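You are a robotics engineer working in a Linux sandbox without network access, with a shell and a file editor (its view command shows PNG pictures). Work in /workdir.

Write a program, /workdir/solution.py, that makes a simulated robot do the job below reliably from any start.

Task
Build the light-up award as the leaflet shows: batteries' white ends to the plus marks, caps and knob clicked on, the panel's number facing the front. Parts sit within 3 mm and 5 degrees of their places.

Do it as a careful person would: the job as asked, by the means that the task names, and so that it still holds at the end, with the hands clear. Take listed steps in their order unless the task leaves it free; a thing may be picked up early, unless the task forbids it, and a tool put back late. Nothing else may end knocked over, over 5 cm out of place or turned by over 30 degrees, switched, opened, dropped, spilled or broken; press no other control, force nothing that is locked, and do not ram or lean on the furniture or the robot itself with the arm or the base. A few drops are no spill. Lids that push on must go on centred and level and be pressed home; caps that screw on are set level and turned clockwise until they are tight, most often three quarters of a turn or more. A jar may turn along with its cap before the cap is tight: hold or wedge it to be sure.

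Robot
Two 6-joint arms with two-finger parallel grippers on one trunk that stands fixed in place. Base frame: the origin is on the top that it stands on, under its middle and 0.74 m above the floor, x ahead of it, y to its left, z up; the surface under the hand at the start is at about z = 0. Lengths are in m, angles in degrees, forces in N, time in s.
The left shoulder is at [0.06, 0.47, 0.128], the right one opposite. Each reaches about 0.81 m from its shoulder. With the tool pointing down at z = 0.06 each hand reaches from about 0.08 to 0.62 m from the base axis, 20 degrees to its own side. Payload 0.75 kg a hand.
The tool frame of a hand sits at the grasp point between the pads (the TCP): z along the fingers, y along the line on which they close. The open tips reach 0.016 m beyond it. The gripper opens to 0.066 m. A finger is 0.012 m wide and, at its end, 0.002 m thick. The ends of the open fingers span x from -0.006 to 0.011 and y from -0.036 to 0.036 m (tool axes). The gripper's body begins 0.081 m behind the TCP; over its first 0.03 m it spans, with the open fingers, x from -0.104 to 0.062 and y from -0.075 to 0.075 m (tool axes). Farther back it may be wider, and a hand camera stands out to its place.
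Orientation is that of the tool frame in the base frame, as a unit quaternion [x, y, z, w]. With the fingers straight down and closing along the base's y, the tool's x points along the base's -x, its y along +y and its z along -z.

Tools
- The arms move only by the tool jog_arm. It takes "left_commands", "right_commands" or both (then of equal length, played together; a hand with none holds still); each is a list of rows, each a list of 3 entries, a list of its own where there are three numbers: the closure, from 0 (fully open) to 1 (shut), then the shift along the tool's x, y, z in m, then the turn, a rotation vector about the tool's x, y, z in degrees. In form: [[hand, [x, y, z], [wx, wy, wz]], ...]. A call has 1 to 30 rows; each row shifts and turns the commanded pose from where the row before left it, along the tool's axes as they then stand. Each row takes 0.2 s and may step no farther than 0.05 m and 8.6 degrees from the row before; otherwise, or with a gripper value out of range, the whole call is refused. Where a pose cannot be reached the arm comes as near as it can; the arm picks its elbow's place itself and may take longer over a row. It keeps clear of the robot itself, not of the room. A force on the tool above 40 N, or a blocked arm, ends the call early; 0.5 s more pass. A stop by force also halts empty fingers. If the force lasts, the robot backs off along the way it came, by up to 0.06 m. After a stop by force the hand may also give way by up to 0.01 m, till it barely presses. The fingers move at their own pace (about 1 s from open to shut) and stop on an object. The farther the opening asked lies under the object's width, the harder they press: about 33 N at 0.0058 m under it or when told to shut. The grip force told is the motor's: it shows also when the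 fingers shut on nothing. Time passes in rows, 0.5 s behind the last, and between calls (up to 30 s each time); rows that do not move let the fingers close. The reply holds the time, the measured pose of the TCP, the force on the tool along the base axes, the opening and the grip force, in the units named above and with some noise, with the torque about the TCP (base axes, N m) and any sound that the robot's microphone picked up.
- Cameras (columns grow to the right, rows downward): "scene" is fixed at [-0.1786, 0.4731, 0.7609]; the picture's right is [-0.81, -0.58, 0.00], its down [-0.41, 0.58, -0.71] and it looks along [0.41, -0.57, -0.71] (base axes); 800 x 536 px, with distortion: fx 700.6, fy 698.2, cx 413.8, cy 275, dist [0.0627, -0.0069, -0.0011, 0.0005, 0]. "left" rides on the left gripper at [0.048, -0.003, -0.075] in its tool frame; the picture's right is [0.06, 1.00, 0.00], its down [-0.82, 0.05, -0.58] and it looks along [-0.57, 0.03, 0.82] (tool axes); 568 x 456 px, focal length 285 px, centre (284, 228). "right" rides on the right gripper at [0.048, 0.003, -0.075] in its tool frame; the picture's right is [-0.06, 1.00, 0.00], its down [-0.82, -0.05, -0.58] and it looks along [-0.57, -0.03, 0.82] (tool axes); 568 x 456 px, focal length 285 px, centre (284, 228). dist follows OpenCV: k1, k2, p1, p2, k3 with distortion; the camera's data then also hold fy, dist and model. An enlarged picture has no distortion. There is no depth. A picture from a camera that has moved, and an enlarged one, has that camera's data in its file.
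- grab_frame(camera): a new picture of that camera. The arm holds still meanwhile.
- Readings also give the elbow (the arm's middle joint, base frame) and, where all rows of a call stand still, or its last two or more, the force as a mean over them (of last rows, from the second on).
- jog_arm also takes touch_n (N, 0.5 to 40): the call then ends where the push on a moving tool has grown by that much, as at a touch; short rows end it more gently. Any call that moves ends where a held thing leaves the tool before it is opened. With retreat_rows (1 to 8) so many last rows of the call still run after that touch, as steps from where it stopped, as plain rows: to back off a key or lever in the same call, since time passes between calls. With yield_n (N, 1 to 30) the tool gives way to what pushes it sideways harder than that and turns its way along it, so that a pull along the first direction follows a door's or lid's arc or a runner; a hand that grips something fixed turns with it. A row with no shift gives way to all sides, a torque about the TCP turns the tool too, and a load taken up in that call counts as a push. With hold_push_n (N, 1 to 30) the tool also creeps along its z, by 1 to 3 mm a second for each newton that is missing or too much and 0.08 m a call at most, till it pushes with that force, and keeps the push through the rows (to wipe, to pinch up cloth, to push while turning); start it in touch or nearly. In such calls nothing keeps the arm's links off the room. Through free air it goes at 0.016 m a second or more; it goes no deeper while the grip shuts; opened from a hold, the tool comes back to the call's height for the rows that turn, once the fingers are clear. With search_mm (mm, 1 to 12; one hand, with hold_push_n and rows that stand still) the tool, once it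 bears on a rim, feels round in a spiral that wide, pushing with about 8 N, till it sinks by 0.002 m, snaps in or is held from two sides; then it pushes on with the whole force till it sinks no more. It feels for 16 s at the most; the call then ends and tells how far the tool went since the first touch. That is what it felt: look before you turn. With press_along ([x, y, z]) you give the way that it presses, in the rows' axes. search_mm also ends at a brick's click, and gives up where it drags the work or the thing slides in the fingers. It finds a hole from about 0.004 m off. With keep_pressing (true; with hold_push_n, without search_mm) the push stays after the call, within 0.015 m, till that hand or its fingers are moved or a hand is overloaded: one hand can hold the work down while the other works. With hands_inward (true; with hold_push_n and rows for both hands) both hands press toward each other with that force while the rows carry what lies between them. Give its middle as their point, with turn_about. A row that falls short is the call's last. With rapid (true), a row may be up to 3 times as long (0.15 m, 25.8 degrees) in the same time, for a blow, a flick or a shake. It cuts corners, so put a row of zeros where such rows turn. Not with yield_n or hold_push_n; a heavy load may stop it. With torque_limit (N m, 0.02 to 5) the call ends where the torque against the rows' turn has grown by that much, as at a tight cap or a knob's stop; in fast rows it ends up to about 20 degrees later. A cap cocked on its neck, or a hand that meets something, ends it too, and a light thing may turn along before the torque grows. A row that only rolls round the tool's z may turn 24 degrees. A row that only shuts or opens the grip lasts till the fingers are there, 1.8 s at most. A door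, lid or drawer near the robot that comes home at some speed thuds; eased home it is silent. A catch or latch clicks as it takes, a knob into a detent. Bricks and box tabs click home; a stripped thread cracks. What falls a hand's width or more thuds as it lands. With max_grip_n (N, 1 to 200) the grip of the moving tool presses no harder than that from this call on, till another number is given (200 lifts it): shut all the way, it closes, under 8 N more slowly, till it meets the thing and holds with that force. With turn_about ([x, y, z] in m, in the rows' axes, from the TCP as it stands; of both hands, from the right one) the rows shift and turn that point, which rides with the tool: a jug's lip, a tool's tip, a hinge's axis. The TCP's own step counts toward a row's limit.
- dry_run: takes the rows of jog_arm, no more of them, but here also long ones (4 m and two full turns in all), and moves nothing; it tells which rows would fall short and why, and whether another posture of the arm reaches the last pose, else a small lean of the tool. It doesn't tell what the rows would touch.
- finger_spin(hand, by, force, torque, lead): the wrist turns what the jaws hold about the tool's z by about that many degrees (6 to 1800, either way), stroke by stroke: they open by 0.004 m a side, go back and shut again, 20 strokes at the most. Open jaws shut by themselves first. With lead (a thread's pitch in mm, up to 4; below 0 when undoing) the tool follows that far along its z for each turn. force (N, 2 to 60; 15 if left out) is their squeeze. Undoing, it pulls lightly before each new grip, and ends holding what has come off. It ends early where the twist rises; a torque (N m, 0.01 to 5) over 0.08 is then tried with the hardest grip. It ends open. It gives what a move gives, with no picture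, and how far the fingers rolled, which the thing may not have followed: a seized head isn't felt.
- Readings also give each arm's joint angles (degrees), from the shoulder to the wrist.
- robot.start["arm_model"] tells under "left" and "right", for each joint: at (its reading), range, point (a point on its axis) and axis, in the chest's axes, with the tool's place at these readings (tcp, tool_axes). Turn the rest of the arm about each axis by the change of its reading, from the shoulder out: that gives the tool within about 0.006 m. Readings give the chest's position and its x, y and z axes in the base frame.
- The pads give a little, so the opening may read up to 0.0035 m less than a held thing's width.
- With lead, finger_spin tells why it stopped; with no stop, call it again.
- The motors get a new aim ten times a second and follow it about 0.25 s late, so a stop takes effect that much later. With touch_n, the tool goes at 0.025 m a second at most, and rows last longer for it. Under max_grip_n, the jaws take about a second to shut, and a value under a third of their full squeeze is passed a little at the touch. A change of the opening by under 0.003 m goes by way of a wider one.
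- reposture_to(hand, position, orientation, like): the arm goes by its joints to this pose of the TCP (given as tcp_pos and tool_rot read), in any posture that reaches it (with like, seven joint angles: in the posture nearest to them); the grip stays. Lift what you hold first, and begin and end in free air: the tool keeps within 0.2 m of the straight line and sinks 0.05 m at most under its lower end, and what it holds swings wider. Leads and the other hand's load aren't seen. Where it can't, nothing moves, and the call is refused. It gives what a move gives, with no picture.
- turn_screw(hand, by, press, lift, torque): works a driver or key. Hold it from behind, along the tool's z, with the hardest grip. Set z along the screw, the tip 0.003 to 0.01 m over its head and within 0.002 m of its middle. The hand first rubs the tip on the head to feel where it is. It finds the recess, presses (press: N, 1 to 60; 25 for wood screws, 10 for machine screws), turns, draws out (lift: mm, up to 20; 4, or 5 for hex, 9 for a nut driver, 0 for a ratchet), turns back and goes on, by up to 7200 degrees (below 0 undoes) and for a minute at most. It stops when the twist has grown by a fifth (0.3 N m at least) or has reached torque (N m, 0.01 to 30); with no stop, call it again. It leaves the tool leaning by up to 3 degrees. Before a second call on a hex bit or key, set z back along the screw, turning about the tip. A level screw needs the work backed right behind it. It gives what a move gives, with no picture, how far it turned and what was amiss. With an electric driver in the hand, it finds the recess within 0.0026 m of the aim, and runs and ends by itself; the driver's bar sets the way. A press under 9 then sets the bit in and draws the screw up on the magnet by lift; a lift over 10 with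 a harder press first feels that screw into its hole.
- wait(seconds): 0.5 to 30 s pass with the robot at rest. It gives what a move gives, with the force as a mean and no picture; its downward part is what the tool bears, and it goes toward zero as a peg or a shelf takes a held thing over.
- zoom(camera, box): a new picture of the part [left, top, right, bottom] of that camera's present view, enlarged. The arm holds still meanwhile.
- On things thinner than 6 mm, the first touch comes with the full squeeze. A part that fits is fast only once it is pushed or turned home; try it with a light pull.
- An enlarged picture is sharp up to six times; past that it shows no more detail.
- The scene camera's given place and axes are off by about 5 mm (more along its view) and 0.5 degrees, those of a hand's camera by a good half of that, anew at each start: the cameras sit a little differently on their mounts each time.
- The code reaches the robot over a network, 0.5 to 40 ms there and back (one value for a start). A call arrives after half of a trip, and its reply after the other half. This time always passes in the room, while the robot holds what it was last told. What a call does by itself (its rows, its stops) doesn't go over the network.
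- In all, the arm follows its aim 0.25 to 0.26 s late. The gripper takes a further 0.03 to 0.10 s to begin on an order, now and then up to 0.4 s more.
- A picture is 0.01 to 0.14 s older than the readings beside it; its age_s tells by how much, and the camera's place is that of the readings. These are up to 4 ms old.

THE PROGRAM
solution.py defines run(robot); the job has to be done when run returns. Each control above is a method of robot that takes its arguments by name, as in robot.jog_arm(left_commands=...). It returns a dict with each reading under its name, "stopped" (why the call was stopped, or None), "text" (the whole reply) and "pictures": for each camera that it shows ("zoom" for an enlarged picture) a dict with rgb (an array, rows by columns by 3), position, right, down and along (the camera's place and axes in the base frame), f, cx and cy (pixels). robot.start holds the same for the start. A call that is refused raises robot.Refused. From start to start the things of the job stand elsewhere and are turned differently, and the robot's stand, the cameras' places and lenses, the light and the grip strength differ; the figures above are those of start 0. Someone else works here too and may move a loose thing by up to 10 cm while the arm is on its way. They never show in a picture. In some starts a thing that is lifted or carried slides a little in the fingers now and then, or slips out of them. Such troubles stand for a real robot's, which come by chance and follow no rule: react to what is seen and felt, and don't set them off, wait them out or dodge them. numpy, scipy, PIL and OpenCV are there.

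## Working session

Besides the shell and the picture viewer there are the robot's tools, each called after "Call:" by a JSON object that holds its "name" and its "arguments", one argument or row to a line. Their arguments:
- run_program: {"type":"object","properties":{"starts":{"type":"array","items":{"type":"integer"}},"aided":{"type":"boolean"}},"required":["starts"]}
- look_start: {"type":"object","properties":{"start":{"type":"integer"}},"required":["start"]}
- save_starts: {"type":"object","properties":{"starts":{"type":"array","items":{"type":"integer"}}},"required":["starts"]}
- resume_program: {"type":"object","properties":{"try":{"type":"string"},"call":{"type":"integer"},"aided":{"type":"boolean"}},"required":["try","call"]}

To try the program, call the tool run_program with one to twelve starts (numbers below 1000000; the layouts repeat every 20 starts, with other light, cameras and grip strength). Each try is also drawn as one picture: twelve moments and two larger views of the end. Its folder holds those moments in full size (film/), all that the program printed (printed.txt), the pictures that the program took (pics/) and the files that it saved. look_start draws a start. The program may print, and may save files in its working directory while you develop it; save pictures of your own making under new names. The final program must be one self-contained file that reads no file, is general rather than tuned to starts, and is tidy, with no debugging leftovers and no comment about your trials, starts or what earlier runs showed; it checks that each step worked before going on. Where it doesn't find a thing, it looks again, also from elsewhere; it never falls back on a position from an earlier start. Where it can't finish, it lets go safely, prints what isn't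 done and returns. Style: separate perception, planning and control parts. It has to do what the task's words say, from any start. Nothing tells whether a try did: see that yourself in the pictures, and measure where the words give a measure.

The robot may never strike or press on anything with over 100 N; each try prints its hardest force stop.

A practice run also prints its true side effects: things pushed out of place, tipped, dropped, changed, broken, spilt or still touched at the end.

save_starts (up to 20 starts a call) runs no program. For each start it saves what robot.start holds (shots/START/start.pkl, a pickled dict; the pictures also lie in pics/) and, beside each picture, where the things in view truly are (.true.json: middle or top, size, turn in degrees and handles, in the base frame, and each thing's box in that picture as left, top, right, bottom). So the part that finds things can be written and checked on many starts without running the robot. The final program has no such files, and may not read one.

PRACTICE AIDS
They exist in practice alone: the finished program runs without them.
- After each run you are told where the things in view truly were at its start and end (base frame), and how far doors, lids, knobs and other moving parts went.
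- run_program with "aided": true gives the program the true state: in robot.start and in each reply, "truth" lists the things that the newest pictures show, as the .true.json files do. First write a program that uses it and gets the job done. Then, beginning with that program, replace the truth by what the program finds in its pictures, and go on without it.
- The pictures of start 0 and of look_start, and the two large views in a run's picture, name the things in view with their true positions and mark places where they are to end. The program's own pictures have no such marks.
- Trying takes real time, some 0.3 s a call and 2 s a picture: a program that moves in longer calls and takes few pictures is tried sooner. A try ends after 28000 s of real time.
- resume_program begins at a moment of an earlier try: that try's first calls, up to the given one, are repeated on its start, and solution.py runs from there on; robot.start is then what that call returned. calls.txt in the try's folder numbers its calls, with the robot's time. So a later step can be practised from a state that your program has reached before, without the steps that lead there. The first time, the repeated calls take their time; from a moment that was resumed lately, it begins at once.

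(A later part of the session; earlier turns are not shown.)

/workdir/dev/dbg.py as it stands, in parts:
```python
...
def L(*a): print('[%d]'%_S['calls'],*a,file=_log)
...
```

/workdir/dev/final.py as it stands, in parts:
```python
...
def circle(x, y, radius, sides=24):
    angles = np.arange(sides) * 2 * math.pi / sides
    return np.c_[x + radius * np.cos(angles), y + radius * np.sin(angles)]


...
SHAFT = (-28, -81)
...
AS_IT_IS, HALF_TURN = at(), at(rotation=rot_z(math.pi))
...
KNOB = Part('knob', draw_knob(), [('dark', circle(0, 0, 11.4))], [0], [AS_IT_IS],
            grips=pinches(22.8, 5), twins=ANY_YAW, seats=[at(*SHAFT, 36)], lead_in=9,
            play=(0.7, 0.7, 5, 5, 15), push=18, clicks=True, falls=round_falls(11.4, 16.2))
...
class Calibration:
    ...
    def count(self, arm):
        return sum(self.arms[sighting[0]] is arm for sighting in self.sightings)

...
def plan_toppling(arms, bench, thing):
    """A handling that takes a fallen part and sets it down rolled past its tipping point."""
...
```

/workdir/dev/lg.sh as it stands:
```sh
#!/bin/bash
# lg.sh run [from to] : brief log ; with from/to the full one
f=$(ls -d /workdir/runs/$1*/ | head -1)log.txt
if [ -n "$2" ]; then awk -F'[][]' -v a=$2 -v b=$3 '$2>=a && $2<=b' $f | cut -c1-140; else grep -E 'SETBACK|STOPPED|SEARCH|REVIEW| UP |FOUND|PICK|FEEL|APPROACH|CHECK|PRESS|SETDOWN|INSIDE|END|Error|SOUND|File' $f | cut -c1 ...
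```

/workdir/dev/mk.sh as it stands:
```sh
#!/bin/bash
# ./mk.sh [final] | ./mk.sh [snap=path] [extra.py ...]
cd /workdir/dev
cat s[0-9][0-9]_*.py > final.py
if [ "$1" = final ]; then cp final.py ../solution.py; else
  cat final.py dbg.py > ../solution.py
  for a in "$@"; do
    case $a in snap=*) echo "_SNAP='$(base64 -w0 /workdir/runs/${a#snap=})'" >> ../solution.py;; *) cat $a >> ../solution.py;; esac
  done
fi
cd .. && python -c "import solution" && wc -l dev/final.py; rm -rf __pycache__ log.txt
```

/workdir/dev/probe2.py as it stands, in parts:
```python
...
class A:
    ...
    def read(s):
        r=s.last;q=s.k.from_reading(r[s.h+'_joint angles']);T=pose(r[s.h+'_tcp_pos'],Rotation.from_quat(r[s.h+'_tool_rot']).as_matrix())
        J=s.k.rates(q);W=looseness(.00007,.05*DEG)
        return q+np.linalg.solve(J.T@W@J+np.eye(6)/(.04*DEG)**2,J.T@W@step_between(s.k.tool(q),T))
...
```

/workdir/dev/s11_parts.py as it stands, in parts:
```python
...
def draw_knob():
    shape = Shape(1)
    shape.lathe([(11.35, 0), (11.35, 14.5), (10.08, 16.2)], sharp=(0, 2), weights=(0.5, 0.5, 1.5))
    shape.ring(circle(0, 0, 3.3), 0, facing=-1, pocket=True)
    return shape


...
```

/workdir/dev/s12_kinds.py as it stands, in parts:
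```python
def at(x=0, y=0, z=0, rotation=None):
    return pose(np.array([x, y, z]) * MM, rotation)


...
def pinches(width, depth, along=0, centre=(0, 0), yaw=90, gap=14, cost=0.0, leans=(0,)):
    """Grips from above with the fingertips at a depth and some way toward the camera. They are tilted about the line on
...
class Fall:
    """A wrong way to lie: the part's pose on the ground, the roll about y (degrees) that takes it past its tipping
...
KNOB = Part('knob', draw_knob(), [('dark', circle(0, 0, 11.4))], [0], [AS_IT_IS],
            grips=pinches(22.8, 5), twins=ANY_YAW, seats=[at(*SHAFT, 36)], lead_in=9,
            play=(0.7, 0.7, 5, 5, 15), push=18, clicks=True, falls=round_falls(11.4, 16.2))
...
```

```bash
cd /workdir/dev; cat > e6.py <<'E'

_pw=plan_way;_S['bad']=0
def plan_way(arms,bench,thing,seat):
    k=thing.kind
    if k is KNOB and _S['bad']<2:
        keep=k.falls
        k.falls=[Fall(AS_IT_IS,-80,pinches(22.8,4,yaw=0,gap=10)),Fall(keep[0].rest,-75,pinches(22.8,5.4,yaw=0,gap=10))]
        h=plan_toppling(arms,bench,thing);k.falls=keep;_S['bad']+=1;L('PICK BAD',_S['bad']);return h
    return _pw(arms,bench,thing,seat)
E
./mk.sh snap=034_start182/snap_325.pkl e6.py
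```

```text
2376 dev/final.py
```

Call:
{"name": "resume_program", "arguments": {
  "try": "034_start182",
  "call": 325
}}

```text
start 182: the program ran to its end; ended at 1374 s after 425 calls; force stops 0; side effects: none; picture: runs/035_start182/film.png
truly, at the start (base frame, m): led bar middle [0.298, 0.159, 0.023], turned -42.0 degrees; slotted cover middle [0.329, -0.319, 0.033], turned -147.0 degrees; engraved panel middle [0.392, 0.25, 0.082], turned -90.0 degrees; teal battery middle [0.405, 0.126, 0.022], turned 28.0 degrees; teal battery middle [0.145, -0.113, 0.022], turned 164.0 degrees; dome cap middle [0.192, -0.18, 0.022], turned -90.0 degrees; dome cap middle [0.191, -0.256, 0.022], turned 91.0 degrees; dimmer knob middle [0.192, -0.31, 0.023], turned -90.0 degrees; light base middle [0.257, 0.0, 0.038], turned -90.0 degrees; light kit board middle [0.277, 0.0, 0.019], turned -90.0 degrees; light-up award leaflet middle [0.558, 0.019, 0.133], turned -91.0 degrees
truly, at the end (base frame, m): slotted cover middle [0.257, 0.0, 0.054], turned -90.0 degrees; engraved panel middle [0.275, -0.001, 0.104], turned -90.0 degrees; dome cap middle [0.274, -0.082, 0.058], turned 12.0 degrees; dome cap middle [0.275, 0.08, 0.058], turned -4.0 degrees; dimmer knob middle [0.228, -0.082, 0.06], turned 135.0 degrees
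While fitting the knob, it does not lie quite as it was seen.
The award is built.
```

```bash
cd /workdir/dev; ./lg.sh 035; grep -E "fit#.*(cap|knob)" ../runs/035_start182/log.txt | cut -c1-110
```

```text
[325] SEARCH cap
[337] FOUND cap [ 200.74 -199.06   29.  ] up -1.00
[337] PICK cap right final tilt 10 cost 0.6 [ 189.88 -257.35   15.  ]
[341]   UP 1.00
[371] FEEL True 9 [-0.07 -0.02  2.93  0.23  0.09  0.08]
[375] SOUND snap
[377] APPROACH True left 0.1
[380] CHECK cap [ 0.17  0.39 -1.03 -0.3  -0.52 -0.3 ]
[380] PICK cap right STOP tilt 35 cost 4.8 [ 200.74 -199.06   29.  ]
[384]   UP -1.00
[392] SETDOWN
[404] SEARCH cap
[414] FOUND cap [ 267.81 -162.08   24.5 ] up 0.00
[414] PICK cap right STOP tilt 20 cost 2.3 [ 267.81 -162.08   24.5 ]
[417]   UP 0.04
[424] SETDOWN
[435] SEARCH cap
[445] FOUND cap [ 263.92 -157.83   15.  ] up 1.00
[445] PICK cap right final tilt 0 cost 1.6 [ 263.92 -157.83   15.  ]
[448]   UP 1.00
[473] FEEL True 10 [-0.32 -0.11  5.32  0.2   0.13  3.46]
[476] SOUND snap
[478] APPROACH True left 0.3
[481] CHECK cap [-0.    0.22 -0.99 -0.    0.66  0.05]
[481] PICK BAD 1
[481] PICK knob right STOP tilt 35 cost 4.7 [ 189.83 -310.64   15.  ]
[484]   UP 1.00
[492] SETDOWN
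[504] SEARCH knob
[517] FOUND knob [ 258.02 -148.     26.4 ] up 0.00
[517] PICK BAD 2
[517] PICK knob right STOP tilt 28 cost 4.0 [ 258.02 -148.     26.4 ]
[520]   UP -0.01
[527] SETDOWN
[538] SEARCH knob
[550] FOUND knob [ 263.42 -157.93   15.  ] up 1.00
[550] PICK knob right final tilt 0 cost 1.6 [ 263.42 -157.93   15.  ]
[553]   UP -1.00
[553] SETBACK it does not lie quite as it was seen
[553] PICK knob left STOP tilt 35 cost 4.9 [ 265.06 -158.59   30.35]
[559]   UP -1.00
[568] SETDOWN
[580] SEARCH knob
[593] FOUND knob [167.29 108.89  26.4 ] up 0.00
[593] PICK knob left STOP tilt 20 cost 2.3 [167.29 108.89  26.4 ]
[598]   UP -0.01
[605] SETDOWN
[616] SEARCH knob
[626] FOUND knob [164.27 107.21  15.  ] up 1.00
[626] PICK knob left final tilt 10 cost 1.9 [164.27 107.21  15.  ]
[629]   UP 1.00
[667] FEEL True 16 [-0.11  0.25  2.83 -0.46  0.12  1.09]
[669] SOUND snap
[671] APPROACH True left 1.7
[674] CHECK knob [-0.25 -0.78  2.95  1.25  0.42 -0.2 ]
[674] PICK panel left final tilt 0 cost 0.2 [396.6  248.06  15.  ]
[678]   UP 1.00
[720] FEEL True 12 [ 0.21 -0.13  3.11  0.51  0.23 -0.09]
[730] APPROACH True left 0.1
[738] CHECK panel [ 0.27 -0.09  0.6  -0.08  0.1   0.01]
[746] CHECK panel [ 0.33 -0.11  0.49  0.02  0.2  -0.  ]
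[750] END calls 750
[750] END cpu 28
[341]   fit#1 cap sup 0.94 n 125 d [ 0.7  1.  -0.5 -0.3  0.2 -1.1] sd [0.04 0.1  0.2 ]
[348]   fit#2 cap sup 0.99 n 81 d [-0.5  0.3  0.   0.9 -0.1  0. ] sd [0.07 0.15 0.18]
[351]   fit#3 cap sup 0.89 n 83 d [ 0.  -0.1 -0.1  0.3 -0.1 -0. ] sd [0.06 0.14 0.18]
[362]   fit#6 cap sup 0.88 n 83 d [-0.  -0.   0.  -0.1  0.  -0. ] sd [0.06 0.16 0.19]
[380]   fit#8 cap sup 0.85 n 125 d [ 0.2  0.4 -1.  -0.3 -0.5 -0.3] sd [0.11 0.29 0.58]
[380]   fit#9 cap sup 0.84 n 125 d [ 0.2  0.2 -8.5 -0.1 -0.5 -0.4] sd [0.12 0.29 0.59]
[384]   fit#10 cap sup 0.95 n 140 d [ 0.7  1.1  1.5 -1.1 -2.8  0.2] sd [0.03 0.02 0.22]
[392]   fit#11 cap sup 0.84 n 131 d [ 0.2  0.  -0.9 -0.7 -1.1  0. ] sd [0.04 0.03 0.22]
[417]   fit#12 cap sup 0.98 n 159 d [-2.1  0.8 -1.5  1.5  1.5 -1.8] sd [0.28 0.04 0.01]
[424]   fit#13 cap sup 0.84 n 138 d [ 0.5 -0.4  0.9 -1.5 -1.3 -0. ] sd [0.2  0.04 0.02]
[448]   fit#14 cap sup 0.92 n 130 d [ 1.5 -0.2 -0.2 -0.4 -0.3 -0.4] sd [0.04 0.08 0.21]
[455]   fit#15 cap sup 0.98 n 88 d [ 0.1  0.  -0.4  0.1  0.4 -0. ] sd [0.06 0.11 0.19]
[457]   fit#16 cap sup 0.93 n 89 d [-0.   0.  -0.   0.1  0.1 -0. ] sd [0.07 0.11 0.2 ]
[463]   fit#19 cap sup 0.87 n 87 d [ 0.  -0.1  0.2 -0.1 -0.  -0.1] sd [0.07 0.11 0.2 ]
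[481]   fit#21 cap sup 0.88 n 130 d [-0.1  0.2 -1.   0.   0.7  0.1] sd [0.12 0.28 0.66]
[481]   fit#22 cap sup 0.88 n 130 d [-0.   0.1 -8.5 -0.   0.4  0. ] sd [0.14 0.28 0.65]
[484]   fit#23 knob sup 1.00 n 140 d [ 0.7  0.4  0.3 -1.   0.2 -0.2] sd [0.07 0.12 0.18]
[492]   fit#24 knob sup 0.83 n 136 d [ 0.1 -0.4  1.   0.1  0.1  0.1] sd [0.09 0.11 0.25]
[520]   fit#25 knob sup 0.99 n 75 d [ 0.8 -1.2  1.6  0.3  0.4  2.7] sd [0.31 0.04 0.06]
[527]   fit#26 knob sup 1.00 n 59 d [ 0.3 -0.2 -0.3  0.1  0.1  0.1] sd [0.3  0.08 0.08]
[553]   fit#27 knob sup 0.91 n 79 d [   1.6   -0.7   15.3  -25.5 -177.7    0.5] sd [0.11 0.09 0.36]
[559]   fit#28 knob sup 0.71 n 74 d [-0.7 -0.9 -0.6 -0.2 -0.9  4.1] sd [0.06 0.05 0.47]
[568]   fit#29 knob sup 0.99 n 65 d [ 0.4 -0.2  0.7 -0.3  0.   0. ] sd [0.07 0.05 0.33]
[598]   fit#30 knob sup 0.80 n 130 d [-0.2 -0.  -0.4  0.3 -0.6 -0.1] sd [0.25 0.05 0.14]
[605]   fit#31 knob sup 0.86 n 121 d [ 0.5  0.1 -0.3 -0.1  0.   0. ] sd [0.22 0.08 0.18]
[629]   fit#32 knob sup 1.00 n 140 d [ 0.6  0.7 -0.3 -0.1  0.  -0.8] sd [0.07 0.08 0.18]
[636]   fit#33 knob sup 0.91 n 128 d [-0.5 -0.   0.1  0.2 -0.2 -0.1] sd [0.09 0.11 0.18]
[638]   fit#34 knob sup 0.86 n 133 d [-0.   0.1  0.3  0.   0.1 -0.2] sd [0.09 0.11 0.2 ]
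[651]   fit#37 knob sup 0.85 n 134 d [-0.   0.2 -0.1  0.5  0.2 -0.2] sd [0.09 0.11 0.2 ]
[674]   fit#39 knob sup 0.92 n 140 d [-0.3 -0.6  2.9  1.3  0.4 -0.2] sd [0.17 0.2  0.57]
[674]   fit#40 knob sup 0.88 n 140 d [-0.3 -0.8 -4.8  1.2  0.2  0.3] sd [0.18 0.2  0.54]
```

```bash
cd /workdir/dev; for k in knob cap battery LED cover panel; do echo $k; grep -h "CHECK $k" ../runs/03[2-5]*/log.txt | sed 's/.*\[ *\(.*\)\]/\1/' | python -c "
import sys,numpy as np
np.set_printoptions(precision=2,suppress=True)
a=np.array([[float(x) for x in l.split()] for l in sys.stdin if 'None' not in l and len(l.split())==6]);print(len(a),np.median(a,0),np.percentile(a,10,0),np.percentile(a,90,0),a[:,2].max())"; done; python - <<'E'
import cv2,numpy as np
ims=[cv2.resize(cv2.imread('/workdir/runs/035_start182/fits/%03d.jpg'%n),(426,342)) for n in (10,12,25,27,28,30)]
cv2.imwrite('/tmp/m.png',np.vstack([np.hstack(ims[:3]),np.hstack(ims[3:])]))
E
```

```text
knob
23 [-0.33 -0.48  1.39  0.4  -0.08 -0.11] [-0.75 -0.8   0.67 -0.56 -0.43 -0.4 ] [0.39 0.21 2.28 0.85 0.35 0.16] 2.95
cap
47 [ 0.06  0.14 -0.87 -0.24 -0.08  0.06] [-0.39 -0.58 -1.68 -0.69 -0.48 -0.31] [ 0.41  0.44 -0.45  0.26  0.67  0.39] -0.05
battery
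48 [ 0.36  0.08  0.01  0.22  0.   -0.08] [ 0.11 -0.13 -0.67 -0.78  0.   -0.35] [0.57 0.28 1.14 1.45 0.   0.1 ] 1.89
LED
26 [ 0.73 -0.6   0.04  0.19 -0.31 -0.01] [ 0.01 -0.98 -0.24 -0.4  -0.82 -0.19] [0.86 0.72 0.62 0.51 0.32 0.08] 3.91
cover
23 [ 0.6   0.6  -0.75  0.26  0.09  0.03] [-0.4  -0.05 -1.09 -0.16 -0.07 -0.06] [ 0.94  1.13 -0.4   0.37  0.24  0.11] -0.16
panel
47 [ 0.22 -0.43  0.66  0.04  0.08 -0.01] [-0.13 -0.62  0.54 -0.04  0.03 -0.07] [0.56 0.3  0.73 0.13 0.17 0.07] 0.79
```

View /tmp/m.png

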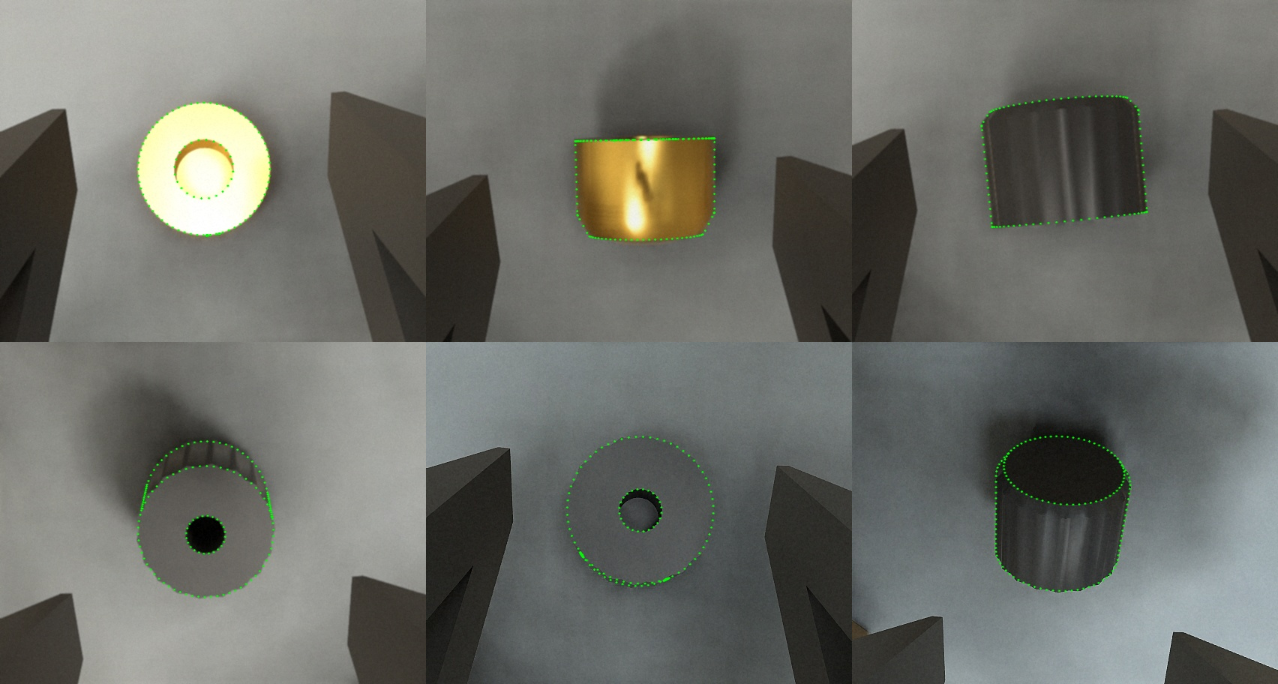

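```bash
cd /workdir/dev; python - <<'E'
def sub(f,a,b):
    s=open(f).read();assert s.count(a)==1,(f,a,s.count(a));open(f,'w').write(s.replace(a,b))
sub('s11_parts.py',"circle(0, 0, 3.3), 0, facing=-1, pocket=True)","circle(0, 0, 3.3), 0, facing=-1, pocket=True, weight=2)")
sub('s12_kinds.py',"seats=[at(*SHAFT, 36)], lead_in=9,","seats=[at(*SHAFT, 37)], lead_in=8,")
E
./mk.sh
```

```text
2376 dev/final.py
```

Call:
{"name": "run_program", "arguments": {
  "starts": [183,184,185,186,187,188,189,190,191,192,193,194]
}}

```text
start 183: the program ran to its end; ended at 931 s after 374 calls; force stops 0; side effects: none; picture: runs/036_start183/film.png
truly, at the start (base frame, m): led bar middle [0.365, 0.065, 0.023], turned 83.0 degrees; slotted cover middle [0.338, -0.319, 0.033], turned 30.0 degrees; engraved panel middle [0.392, 0.25, 0.082], turned -90.0 degrees; teal battery middle [0.134, -0.048, 0.022], turned -6.0 degrees; teal battery middle [0.175, 0.259, 0.022], turned 68.0 degrees; dome cap middle [0.174, -0.09, 0.022], turned 68.0 degrees; dome cap middle [0.192, -0.24, 0.022], turned -90.0 degrees; dimmer knob middle [0.192, -0.31, 0.023], turned -90.0 degrees; light base middle [0.257, 0.0, 0.038], turned -90.0 degrees; light kit board middle [0.277, 0.0, 0.019], turned -90.0 degrees; light-up award leaflet middle [0.558, 0.0, 0.133], turned -90.0 degrees
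truly, at the end (base frame, m): led bar middle [0.362, -0.046, 0.023], turned 90.0 degrees; slotted cover middle [0.338, -0.319, 0.033], turned 30.0 degrees; engraved panel middle [0.388, 0.251, 0.082], turned -90.0 degrees; teal battery middle [0.134, -0.048, 0.022], turned -6.0 degrees; teal battery middle [0.175, 0.259, 0.022], turned 68.0 degrees; dome cap middle [0.174, -0.09, 0.022], turned 68.0 degrees; dome cap middle [0.192, -0.24, 0.022], turned -90.0 degrees; dimmer knob middle [0.192, -0.31, 0.023], turned -90.0 degrees
While fitting the LED bar, the LED bar does not sit in the fingers as it should.
While fitting the LED bar, it is no longer where it was seen.
While fitting the LED bar, it is no longer where it was seen.
While fitting the LED bar, it is no longer where it was seen.
While fitting the LED bar, it is no longer where it was seen.
While fitting the LED bar, the LED bar does not sit in the fingers as it should.
While fitting the LED bar, it is no longer where it was seen.
While fitting the LED bar, it has slid too far in the fingers.
While fitting the LED bar, it is no longer where it was seen.
Giving up: fitting the LED bar did not work.
Not built in: LED bar, battery, battery, cover, cap, cap, knob, panel.

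start 184: the program ran to its end; ended at 906 s after 519 calls; force stops 0; side effects: none; picture: runs/036_start184/film.png
truly, at the start (base frame, m): led bar middle [0.346, -0.079, 0.023], turned 82.0 degrees; slotted cover middle [0.352, -0.323, 0.033], turned 73.0 degrees; engraved panel middle [0.392, 0.25, 0.082], turned -90.0 degrees; teal battery middle [0.473, 0.279, 0.007], turned -70.0 degrees; teal battery middle [0.365, 0.091, 0.022], turned 161.0 degrees; dome cap middle [0.191, -0.141, 0.022], turned -69.0 degrees; dome cap middle [0.201, -0.228, 0.022], turned 51.0 degrees; dimmer knob middle [0.192, -0.31, 0.023], turned -90.0 degrees; light base middle [0.257, 0.0, 0.038], turned -90.0 degrees; light kit board middle [0.277, 0.0, 0.019], turned -90.0 degrees; light-up award leaflet middle [0.563, -0.048, 0.133], turned -92.0 degrees
truly, at the end (base frame, m): led bar middle [0.275, 0.002, 0.029], turned 90.0 degrees; slotted cover middle [0.258, 0.001, 0.054], turned -90.0 degrees; engraved panel middle [0.276, 0.0, 0.104], turned -90.0 degrees; teal battery middle [0.239, 0.029, 0.032], turned -90.0 degrees; dome cap middle [0.275, 0.082, 0.058], turned 126.0 degrees; dome cap middle [0.275, -0.08, 0.058], turned 108.0 degrees; dimmer knob middle [0.229, -0.08, 0.06], turned -92.0 degrees
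While fitting the cap, the right arm stopped: stopped in row 1 (right hand): the held thing left the tool; the commanded pose is now the measured one.
The award is built.

start 185: the program ran to its end; ended at 784 s after 450 calls; force stops 0; side effects: none; picture: runs/036_start185/film.png
truly, at the start (base frame, m): led bar middle [0.188, 0.309, 0.023], turned 6.0 degrees; slotted cover middle [0.368, -0.271, 0.034], turned 57.0 degrees; engraved panel middle [0.392, 0.25, 0.082], turned -90.0 degrees; teal battery middle [0.212, -0.131, 0.022], turned 162.0 degrees; teal battery middle [0.182, 0.112, 0.022], turned 98.0 degrees; dome cap middle [0.192, -0.18, 0.022], turned -90.0 degrees; dome cap middle [0.204, -0.226, 0.022], turned -99.0 degrees; dimmer knob middle [0.208, -0.263, 0.023], turned 81.0 degrees; light base middle [0.257, 0.0, 0.038], turned -90.0 degrees; light kit board middle [0.277, 0.0, 0.019], turned -90.0 degrees
truly, at the end (base frame, m): led bar middle [0.276, 0.0, 0.029], turned 90.0 degrees; slotted cover middle [0.257, 0.001, 0.054], turned -90.0 degrees; engraved panel middle [0.275, 0.001, 0.104], turned -90.0 degrees; teal battery middle [0.239, 0.028, 0.032], turned -90.0 degrees; teal battery middle [0.24, -0.027, 0.032], turned -90.0 degrees; dome cap middle [0.275, 0.082, 0.058], turned 170.0 degrees; dome cap middle [0.276, -0.08, 0.058], turned -53.0 degrees; dimmer knob middle [0.23, -0.08, 0.06], turned 159.0 degrees
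The award is built.

start 186: the program ran to its end; ended at 1375 s after 866 calls; force stops 0; side effects: none; picture: runs/036_start186/film.png
truly, at the start (base frame, m): led bar middle [0.574, 0.209, 0.007], turned 77.0 degrees; slotted cover middle [0.432, -0.386, 0.034], turned 139.0 degrees; engraved panel middle [0.492, 0.15, 0.082], turned -90.0 degrees; teal battery middle [0.263, -0.087, 0.022], turned 162.0 degrees; teal battery middle [0.397, 0.174, 0.022], turned -139.0 degrees; dome cap middle [0.277, -0.164, 0.022], turned 89.0 degrees; dome cap middle [0.292, -0.34, 0.022], turned -90.0 degrees; dimmer knob middle [0.292, -0.41, 0.023], turned -90.0 degrees; light base middle [0.357, -0.1, 0.038], turned -90.0 degrees; light kit board middle [0.377, -0.1, 0.019], turned -90.0 degrees; light-up award leaflet middle [0.661, -0.088, 0.133], turned -92.0 degrees
truly, at the end (base frame, m): led bar middle [0.375, -0.102, 0.029], turned 91.0 degrees; slotted cover middle [0.357, -0.102, 0.054], turned -90.0 degrees; engraved panel middle [0.375, -0.102, 0.104], turned -90.0 degrees; teal battery middle [0.339, -0.073, 0.032], turned -90.0 degrees; dome cap middle [0.375, -0.02, 0.058], turned -18.0 degrees; dome cap middle [0.375, -0.182, 0.058], turned 170.0 degrees; dimmer knob middle [0.329, -0.182, 0.06], turned -61.0 degrees
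While bringing in the LED bar, the left arm cannot reach its goal.
While fitting the LED bar, the left arm cannot reach its goal.
While bringing in the LED bar, the left arm cannot reach its goal.
While fitting the LED bar, the left arm cannot reach its goal.
While fitting the LED bar, the left arm cannot reach its goal.
The award is built.

start 187: the program ran to its end; ended at 838 s after 483 calls; force stops 0; side effects: none; picture: runs/036_start187/film.png
truly, at the start (base frame, m): led bar middle [0.343, 0.172, 0.023], turned -96.0 degrees; slotted cover middle [0.31, -0.226, 0.034], turned 89.0 degrees; engraved panel middle [0.392, 0.25, 0.082], turned -90.0 degrees; teal battery middle [0.227, 0.291, 0.022], turned 49.0 degrees; teal battery middle [0.426, 0.131, 0.022], turned -132.0 degrees; dome cap middle [0.193, -0.207, 0.022], turned 104.0 degrees; dome cap middle [0.192, -0.24, 0.022], turned -90.0 degrees; dimmer knob middle [0.192, -0.31, 0.023], turned -90.0 degrees; light base middle [0.257, 0.0, 0.038], turned -90.0 degrees; light kit board middle [0.277, 0.0, 0.019], turned -90.0 degrees; light-up award leaflet middle [0.577, 0.018, 0.133], turned -92.0 degrees
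truly, at the end (base frame, m): led bar middle [0.277, -0.001, 0.029], turned 90.0 degrees; slotted cover middle [0.258, 0.0, 0.054], turned -90.0 degrees; engraved panel middle [0.277, 0.0, 0.104], turned -90.0 degrees; teal battery middle [0.24, 0.027, 0.032], turned -90.0 degrees; teal battery middle [0.24, -0.028, 0.033], turned -90.0 degrees; dome cap middle [0.276, 0.081, 0.058], turned -43.0 degrees; dome cap middle [0.276, -0.081, 0.058], turned -43.0 degrees; dimmer knob middle [0.23, -0.081, 0.06], turned -75.0 degrees
While fitting the LED bar, the left arm stopped: stopped in row 1 (left hand): the held thing left the tool; the commanded pose is now the measured one.
The award is built.

start 188: the program ran to its end; ended at 899 s after 509 calls; force stops 0; side effects: none; picture: runs/036_start188/film.png
truly, at the start (base frame, m): led bar middle [0.184, 0.238, 0.007], turned 67.0 degrees; slotted cover middle [0.428, -0.315, 0.033], turned -127.0 degrees; engraved panel middle [0.492, 0.25, 0.082], turned -90.0 degrees; teal battery middle [0.535, 0.143, 0.022], turned 11.0 degrees; teal battery middle [0.231, 0.136, 0.022], turned -164.0 degrees; dome cap middle [0.279, -0.098, 0.022], turned -100.0 degrees; dome cap middle [0.292, -0.24, 0.022], turned -90.0 degrees; dimmer knob middle [0.292, -0.31, 0.023], turned -90.0 degrees; light base middle [0.357, 0.0, 0.038], turned -90.0 degrees; light kit board middle [0.377, 0.0, 0.019], turned -90.0 degrees; light-up award leaflet middle [0.675, 0.038, 0.133], turned -91.0 degrees
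truly, at the end (base frame, m): led bar middle [0.375, -0.001, 0.029], turned -90.0 degrees; slotted cover middle [0.357, -0.001, 0.054], turned -90.0 degrees; engraved panel middle [0.375, -0.001, 0.104], turned -90.0 degrees; dome cap middle [0.375, 0.08, 0.058], turned -175.0 degrees; dome cap middle [0.375, -0.082, 0.058], turned 146.0 degrees; dimmer knob middle [0.329, -0.082, 0.06], turned 169.0 degrees
While fitting the LED bar, it does not lie quite as it was seen.
While fitting the LED bar, it is no longer where it was seen.
The award is built.

start 189: the program ran to its end; ended at 782 s after 457 calls; force stops 0; side effects: none; picture: runs/036_start189/film.png
truly, at the start (base frame, m): led bar middle [0.427, 0.41, 0.023], turned 48.0 degrees; slotted cover middle [0.451, -0.119, 0.034], turned 94.0 degrees; engraved panel middle [0.492, 0.35, 0.082], turned -90.0 degrees; teal battery middle [0.22, 0.246, 0.022], turned -14.0 degrees; teal battery middle [0.155, 0.274, 0.007], turned -73.0 degrees; dome cap middle [0.285, -0.034, 0.022], turned -119.0 degrees; dome cap middle [0.304, -0.085, 0.022], turned 82.0 degrees; dimmer knob middle [0.304, -0.22, 0.023], turned 149.0 degrees; light base middle [0.357, 0.1, 0.038], turned -90.0 degrees
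truly, at the end (base frame, m): led bar middle [0.377, 0.098, 0.029], turned -90.0 degrees; slotted cover middle [0.358, 0.099, 0.054], turned -90.0 degrees; engraved panel middle [0.376, 0.098, 0.104], turned -90.0 degrees; dome cap middle [0.376, 0.18, 0.058], turned 90.0 degrees; dome cap middle [0.376, 0.018, 0.058], turned -173.0 degrees; dimmer knob middle [0.33, 0.018, 0.06], turned 44.0 degrees
While fitting the battery, it is no longer where it was seen.
The award is built.

start 190: the program ran to its end; ended at 690 s after 422 calls; force stops 0; side effects: none; picture: runs/036_start190/film.png
truly, at the start (base frame, m): led bar middle [0.422, 0.203, 0.023], turned 113.0 degrees; slotted cover middle [0.465, -0.316, 0.034], turned -91.0 degrees; engraved panel middle [0.492, 0.15, 0.082], turned -90.0 degrees; teal battery middle [0.476, 0.029, 0.022], turned 24.0 degrees; teal battery middle [0.254, -0.141, 0.022], turned -68.0 degrees; dome cap middle [0.279, -0.278, 0.022], turned -172.0 degrees; dome cap middle [0.292, -0.34, 0.022], turned -90.0 degrees; dimmer knob middle [0.292, -0.41, 0.023], turned -90.0 degrees; light base middle [0.357, -0.1, 0.038], turned -90.0 degrees; light kit board middle [0.377, -0.1, 0.019], turned -90.0 degrees; light-up award leaflet middle [0.66, -0.09, 0.133], turned -89.0 degrees
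truly, at the end (base frame, m): led bar middle [0.376, -0.101, 0.029], turned 90.0 degrees; slotted cover middle [0.359, -0.099, 0.054], turned -90.0 degrees; engraved panel middle [0.376, -0.1, 0.104], turned -90.0 degrees; teal battery middle [0.34, -0.073, 0.032], turned -89.0 degrees; dome cap middle [0.376, -0.019, 0.058], turned 55.0 degrees; dome cap middle [0.376, -0.181, 0.058], turned -46.0 degrees; dimmer knob middle [0.33, -0.181, 0.06], turned -62.0 degrees
The award is built.

start 191: the program ran to its end; ended at 903 s after 599 calls; force stops 0; side effects: none; picture: runs/036_start191/film.png
truly, at the start (base frame, m): led bar middle [0.234, 0.174, 0.023], turned -46.0 degrees; slotted cover middle [0.379, -0.443, 0.031], turned 84.0 degrees; engraved panel middle [0.492, 0.15, 0.082], turned -90.0 degrees; teal battery middle [0.517, -0.048, 0.022], turned -40.0 degrees; teal battery middle [0.489, 0.02, 0.022], turned 5.0 degrees; dome cap middle [0.273, -0.202, 0.022], turned -74.0 degrees; dome cap middle [0.284, -0.249, 0.022], turned -62.0 degrees; dimmer knob middle [0.284, -0.365, 0.023], turned 70.0 degrees; light base middle [0.357, -0.1, 0.038], turned -90.0 degrees; light kit board middle [0.377, -0.1, 0.019], turned -90.0 degrees; light-up award leaflet middle [0.667, -0.054, 0.133], turned -87.0 degrees
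truly, at the end (base frame, m): led bar middle [0.376, -0.1, 0.029], turned 90.0 degrees; slotted cover middle [0.358, -0.099, 0.054], turned -90.0 degrees; engraved panel middle [0.376, -0.099, 0.104], turned -90.0 degrees; teal battery middle [0.34, -0.127, 0.032], turned -90.0 degrees; teal battery middle [0.34, -0.072, 0.032], turned -90.0 degrees; dome cap middle [0.376, -0.181, 0.058], turned -36.0 degrees; dome cap middle [0.376, -0.019, 0.058], turned 164.0 degrees; dimmer knob middle [0.33, -0.181, 0.06], turned 83.0 degrees
While fitting the cap, it does not go in.
The award is built.

start 192: the program ran to its end; ended at 988 s after 546 calls; force stops 0; side effects: none; picture: runs/036_start192/film.png
truly, at the start (base frame, m): led bar middle [0.143, 0.256, 0.007], turned -96.0 degrees; slotted cover middle [0.39, -0.235, 0.032], turned 53.0 degrees; engraved panel middle [0.442, 0.35, 0.082], turned -90.0 degrees; teal battery middle [0.432, 0.122, 0.022], turned -21.0 degrees; teal battery middle [0.396, 0.061, 0.022], turned -149.0 degrees; dome cap middle [0.242, -0.08, 0.022], turned -90.0 degrees; dome cap middle [0.242, -0.14, 0.022], turned -90.0 degrees; dimmer knob middle [0.23, -0.229, 0.023], turned 6.0 degrees; light base middle [0.307, 0.1, 0.038], turned -90.0 degrees; light kit board middle [0.327, 0.1, 0.019], turned -90.0 degrees; light-up award leaflet middle [0.617, 0.068, 0.133], turned -90.0 degrees
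truly, at the end (base frame, m): led bar middle [0.325, 0.1, 0.029], turned 90.0 degrees; slotted cover middle [0.308, 0.1, 0.054], turned -90.0 degrees; engraved panel middle [0.326, 0.099, 0.104], turned -90.0 degrees; dome cap middle [0.326, 0.181, 0.058], turned 75.0 degrees; dome cap middle [0.326, 0.019, 0.058], turned 125.0 degrees; dimmer knob middle [0.28, 0.019, 0.06], turned -131.0 degrees
While fitting the LED bar, the left arm stopped: stopped in row 3 (left hand): the held thing left the tool; the commanded pose is now the measured one.
While fitting the cap, the right arm stopped: stopped in row 1 (right hand): the held thing left the tool; the commanded pose is now the measured one.
The award is built.

start 193: the program ran to its end; ended at 923 s after 526 calls; force stops 0; side effects: none; picture: runs/036_start193/film.png
truly, at the start (base frame, m): led bar middle [0.311, 0.394, 0.023], turned -130.0 degrees; slotted cover middle [0.335, -0.15, 0.033], turned -79.0 degrees; engraved panel middle [0.442, 0.35, 0.082], turned -90.0 degrees; teal battery middle [0.345, 0.273, 0.022], turned 72.0 degrees; teal battery middle [0.168, 0.201, 0.022], turned -139.0 degrees; dome cap middle [0.228, -0.065, 0.022], turned -124.0 degrees; dome cap middle [0.242, -0.14, 0.022], turned -90.0 degrees; dimmer knob middle [0.228, -0.219, 0.023], turned -148.0 degrees; light base middle [0.307, 0.1, 0.038], turned -90.0 degrees; light kit board middle [0.327, 0.1, 0.019], turned -90.0 degrees
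truly, at the end (base frame, m): led bar middle [0.326, 0.101, 0.029], turned -90.0 degrees; slotted cover middle [0.308, 0.101, 0.054], turned -90.0 degrees; engraved panel middle [0.326, 0.1, 0.104], turned -90.0 degrees; dome cap middle [0.325, 0.182, 0.058], turned 84.0 degrees; dome cap middle [0.325, 0.02, 0.058], turned 124.0 degrees; dimmer knob middle [0.279, 0.02, 0.06], turned 0.0 degrees
While fitting the battery, it is no longer where it was seen.
The award is built.

start 194: the program ran to its end; ended at 706 s after 428 calls; force stops 0; side effects: none; picture: runs/036_start194/film.png
truly, at the start (base frame, m): led bar middle [0.408, 0.196, 0.023], turned -103.0 degrees; slotted cover middle [0.42, -0.326, 0.032], turned 12.0 degrees; engraved panel middle [0.492, 0.15, 0.082], turned -90.0 degrees; teal battery middle [0.464, 0.031, 0.022], turned -142.0 degrees; teal battery middle [0.509, -0.138, 0.022], turned -89.0 degrees; dome cap middle [0.282, -0.234, 0.022], turned -54.0 degrees; dome cap middle [0.292, -0.34, 0.022], turned -90.0 degrees; dimmer knob middle [0.292, -0.41, 0.023], turned -90.0 degrees; light base middle [0.357, -0.1, 0.038], turned -90.0 degrees; light kit board middle [0.377, -0.1, 0.019], turned -90.0 degrees; light-up award leaflet middle [0.659, -0.129, 0.133], turned -89.0 degrees
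truly, at the end (base frame, m): led bar middle [0.376, -0.099, 0.029], turned -90.0 degrees; slotted cover middle [0.358, -0.099, 0.054], turned -90.0 degrees; engraved panel middle [0.376, -0.099, 0.104], turned -90.0 degrees; teal battery middle [0.34, -0.071, 0.032], turned -90.0 degrees; dome cap middle [0.376, -0.018, 0.058], turned 169.0 degrees; dome cap middle [0.375, -0.18, 0.058], turned 168.0 degrees; dimmer knob middle [0.329, -0.18, 0.06], turned 11.0 degrees
The award is built.
```

```bash
cd /workdir/dev; grep -E "cal |at |SETBACK|STOPPED|SEARCH|FOUND|PICK|SETDOWN|fit#|glow|hold|REVIEW" ../runs/036_start183/log.txt | cut -c1-120 | head -120
```

```text
[41] cal 3 rms 0.76 [254.37  -4.72  15.  ]
[47] cal 5 rms 0.81 [257.37   1.2   15.  ]
[60] cal 10 rms 0.78 [257.32   0.88  15.  ]
[68] cal 12 rms 0.94 [260.93  -1.02  15.  ]
[84] cal 17 rms 0.97 [261.59  -2.14  15.  ]
[84]   fit#1 rod sup 0.62 n 177 d [-0.7 -1.5 -0.2 -0.3 -1.1 -0.1] sd [0.81 0.27 1.09]
[84]   glow 0.009
[84]   glow 0.000
[84]   fit#2 rod sup 0.94 n 151 d [-0.2 -1.  -2.7  0.7 -0.1 -0. ] sd [0.26 0.94 1.66]
[84]   glow 0.007
[84]   fit#3 rod sup 0.83 n 187 d [-1.  -0.6 -1.5 -0.1 -0.  -0.1] sd [0.59 0.49 1.53]
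[84]   glow 0.039
[84] at leaflet [466.  -3.   0.]
[84] at LED bar [369.  65.  15.]
[84] at battery [139. -51.  22.]
[84] at battery [180. 256.  22.]
[84] at cover [ 340. -320.   22.]
[84] at cap [178. -93.  15.]
[84] at cap [ 195. -243.   15.]
[84] at knob [ 195. -312.   15.]
[84] at panel [317.  -8.  15.]
[84] PICK LED bar left final tilt 35 cost 4.6 [369.43  64.53  15.  ]
[88]   fit#4 bar sup 0.73 n 256 d [ 0.1 -0.2 -0.   0.5 -0.4 -0.2] sd [0.17 0.42 0.24]
[96]   fit#5 bar sup 0.26 n 244 d [-0.2  1.5  0.7 -2.   0.1  0.3] sd [0.2  0.25 0.14]
[97]   fit#6 bar sup 0.40 n 44 d [ 0.3  6.2  1.8 28.3 -3.8  0.3] sd [0.61 0.92 0.26]
[97] SETBACK the LED bar does not sit in the fingers as it should
[98]     l still_holds [372.6 104.   58.3] b -8.8 w 13.0 part [105.6  67.8  21.6]
[98] SETDOWN
[108] SEARCH LED bar
[119]   fit#7 rod sup 0.82 n 187 d [-0.3  0.4 -2.1 -0.3  0.6  0.1] sd [0.46 0.21 1.02]
[119]   glow 0.051
[119] FOUND LED bar [373.92  59.64  15.  ] up 1.00
[119] PICK LED bar left final tilt 35 cost 4.6 [373.92  59.64  15.  ]
[122]   fit#8 bar sup 0.51 n 253 d [ 0.2  1.7 -0.   0.9  0.1  0.3] sd [0.2  0.5  0.34]
[122] SETBACK it is no longer where it was seen
[122] SEARCH LED bar
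[134]   fit#9 rod sup 1.00 n 177 d [-0.6  0.   0.6 -0.1 -2.1 -0.1] sd [0.21 0.24 1.03]
[134]   glow 0.019
[134] FOUND LED bar [374.56  60.06  15.  ] up 1.00
[134] PICK LED bar left final tilt 35 cost 6.1 [374.56  60.06  15.  ]
[138]   fit#10 bar sup 0.53 n 253 d [-0.6  1.6  0.1  1.   0.2  0. ] sd [0.19 0.47 0.3 ]
[138] SETBACK it is no longer where it was seen
[138] SEARCH LED bar
[149]   fit#11 rod sup 0.79 n 177 d [-0.1 -0.  -0.8  0.3  0.  -0.1] sd [0.41 0.22 0.97]
[149]   glow 0.046
[149] FOUND LED bar [373.37  59.86  15.  ] up 1.00
[149] PICK LED bar left final tilt 35 cost 7.6 [373.37  59.86  15.  ]
[152]   fit#12 bar sup 0.48 n 253 d [ 0.4  1.7  0.1  1.   0.1 -0.2] sd [0.2  0.51 0.37]
[152] SETBACK it is no longer where it was seen
[152] SEARCH LED bar
[162]   fit#13 rod sup 0.79 n 177 d [-2.4  4.9 -0.5  0.  -0.1 -0.1] sd [0.41 0.22 0.9 ]
[162]   glow 0.029
[162] FOUND LED bar [375.58  55.34  15.  ] up 1.00
[162] PICK LED bar left final tilt 35 cost 9.1 [375.58  55.34  15.  ]
[165]   fit#14 bar sup 0.54 n 238 d [-1.3  6.4  0.6  1.2 -0.8 -0.1] sd [0.23 0.52 0.31]
[165] SETBACK it is no longer where it was seen
[165] SEARCH LED bar
[175]   fit#15 rod sup 0.78 n 177 d [ 0.3 -0.1 -1.  -0.1 -0.1  0.2] sd [0.36 0.21 0.9 ]
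[175]   glow 0.032
[175] FOUND LED bar [373.7   59.96  15.  ] up 1.00
[175] PICK LED bar left final tilt 35 cost 10.6 [373.7   59.96  15.  ]
[178]   fit#16 bar sup 0.56 n 253 d [ 0.3  1.3 -0.   0.9 -0.3  0.3] sd [0.2  0.48 0.29]
[184]   fit#17 bar sup 0.26 n 243 d [-0.3  1.1  1.3 -2.7  0.4  0.6] sd [0.2  0.25 0.15]
[185]   fit#18 bar sup 0.43 n 43 d [ 0.6  6.   3.7 28.3 -3.5  0.3] sd [0.49 0.69 0.23]
[185] SETBACK the LED bar does not sit in the fingers as it should
[186]     l still_holds [377.6  98.7  60.1] b -8.8 w 13.0 part [111.2  63.3  21.7]
[186] SETDOWN
[195] SEARCH LED bar
[206] REVIEW
[245]   fit#19 rod sup 0.80 n 187 d [-0.3  0.3  0.1 -0.1 -0.4  0.1] sd [0.54 0.56 1.7 ]
[245]   glow 0.016
[245] FOUND LED bar [374.33  59.04  15.  ] up 1.00
[245] PICK LED bar left final tilt 35 cost 12.1 [374.33  59.04  15.  ]
[251]   fit#20 bar sup 0.20 n 260 d [ 6.7 -8.8  1.4 -0.2  0.3  2.6] sd [0.36 1.75 1.12]
[251] SETBACK it is no longer where it was seen
[251] SEARCH LED bar
[261]   fit#21 rod sup 0.87 n 187 d [-0.3  0.   0.5 -0.  -2.1 -0. ] sd [0.89 0.4  1.11]
[261]   glow 0.014
[261]   glow 0.001
[261]   fit#22 rod sup 0.81 n 187 d [ 0.3 -0.2 -2.1 -0.4  0.6 -0.4] sd [0.68 1.19 1.83]
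[261]   glow 0.025
[261] FOUND LED bar [376.08   2.6   15.  ] up 1.00
[261] PICK LED bar right final tilt 42 cost 10.5 [376.08   2.6   15.  ]
[267]   fit#23 bar sup 0.89 n 260 d [ 0.5 -2.5  0.7 -0.4  0.1 -0.3] sd [0.14 0.31 0.17]
[274]   fit#24 bar sup 0.65 n 246 d [ 0.4  1.   0.   0.3 -0.5  0.2] sd [0.13 0.45 0.15]
[275]   fit#25 bar sup 0.68 n 41 d [  1.2  -4.2  -2.6 -22.5   2.4   1.1] sd [0.13 2.38 0.3 ]
[275]   hold [-16.6   -0.29  43.28] up [-37.85   0.48]
[278]   fit#26 bar sup 0.66 n 246 d [-0.  -0.8 -1.4 -1.8  0.2  0. ] sd [0.13 0.51 0.19]
[279]   fit#27 bar sup 0.62 n 246 d [-0.2 -0.9 -0.6 -1.1  0.2  0.2] sd [0.09 0.33 0.14]
[279]   hold [-15.04  -0.29  43.79] up [-39.15   0.25]
[280]   fit#28 base sup 0.90 n 514 d [-0.4  0.5  0.3  0.   0.1  0.1] sd [0.05 0.08 0.07]
[287]   fit#29 bar sup 0.57 n 246 d [ 0.1 -3.7  1.6  2.3 -0.9  0. ] sd [0.19 0.71 0.2 ]
[288]   fit#30 bar sup 0.65 n 13 d [  0.5   0.1  -0.  -19.3   0.1   0.5] sd [0.69 1.16 0.07]
[288]   hold [-15.14  -0.78  43.9 ] up [-50.77   0.27]
[289]   fit#31 base sup 0.88 n 351 d [-0.1  0.5 -0.1  0.1  0.  -0. ] sd [0.07 0.08 0.08]
[313] SETBACK it has slid too far in the fingers
[314]     r still_holds [284.2 -44.6  63.2] b -8.8 w 13.0 part [20.5  1.3 35.5]
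[314] SETDOWN
[324] SEARCH LED bar
[337]   fit#32 rod sup 0.79 n 177 d [ 0.2  0.4 -2.  -0.3  0.6  0.2] sd [0.41 0.18 0.81]
[337]   glow 0.056
[337] FOUND LED bar [378.   5.  15.] up 1.00
[337] PICK LED bar left final tilt 35 cost 13.6 [378.   5.  15.]
[340]   fit#33 bar sup 0.54 n 251 d [ 0.2  2.2  0.4  1.1 -0.1  0.4] sd [0.22 0.48 0.28]
[340] SETBACK it is no longer where it was seen
[340] SEARCH LED bar
[350]   fit#34 rod sup 0.96 n 177 d [-0.2 -0.  -1.  -0.2 -1.7  0. ] sd [0.15 0.35 1.16]
[350]   glow 0.028
[350] FOUND LED bar [378.49   6.27  15.  ] up 1.00
[350] PICK LED bar right STOP tilt 35 cost 15.0 [378.49   6.27  15.  ]
[356]   fit#35 bar sup 0.79 n 260 d [-0.6 -3.3  0.9 -0.6 -0.5  0.1] sd [0.17 0.42 0.26]
[363]   fit#36 bar sup 0.70 n 249 d [ 0.6 -0.8 -1.  -1.2  0.2 -0.3] sd [0.15 0.62 0.21]
[364]   fit#37 bar sup 0.63 n 251 d [ 0.5 -1.3 -0.7 -1.2  0.1 -0.2] sd [0.12 0.57 0.2 ]
[364]   hold [-33.54  -0.71  49.06] up [-33.4   -0.05]
[364] SETDOWN
[372] SETBACK fitting the LED bar did not work
```

```bash
cd /workdir/dev; ls ../runs/036_start183/ | head -40; ls ../runs/036_start183/pics | head -20; python - <<'E'
import cv2,numpy as np
ims=[cv2.resize(cv2.imread('/workdir/runs/036_start183/fits/%03d.jpg'%n),(500,400)) for n in (4,5,6,8,25,3)]
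cv2.imwrite('/tmp/m.png',np.vstack([np.hstack(ims[:3]),np.hstack(ims[3:])]))
E
```

```text
calls.txt
chart_119.pkl
chart_134.pkl
chart_149.pkl
chart_162.pkl
chart_175.pkl
chart_206.pkl
chart_245.pkl
chart_261.pkl
chart_337.pkl
chart_350.pkl
film
film.png
fits
hist.pkl
log.txt
pics
printed.txt
snap_108.pkl
snap_122.pkl
snap_138.pkl
snap_152.pkl
snap_165.pkl
snap_195.pkl
snap_251.pkl
snap_324.pkl
snap_340.pkl
snap_84.pkl
solution.py
000_left.json
000_left.png
000_right.json
000_right.png
000_scene.json
000_scene.png
010_left.json
010_left.png
012_left.json
012_left.png
014_left.json
014_left.png
017_left.json
017_left.png
019_left.json
019_left.png
022_left.json
022_left.png
024_left.json
024_left.png
```

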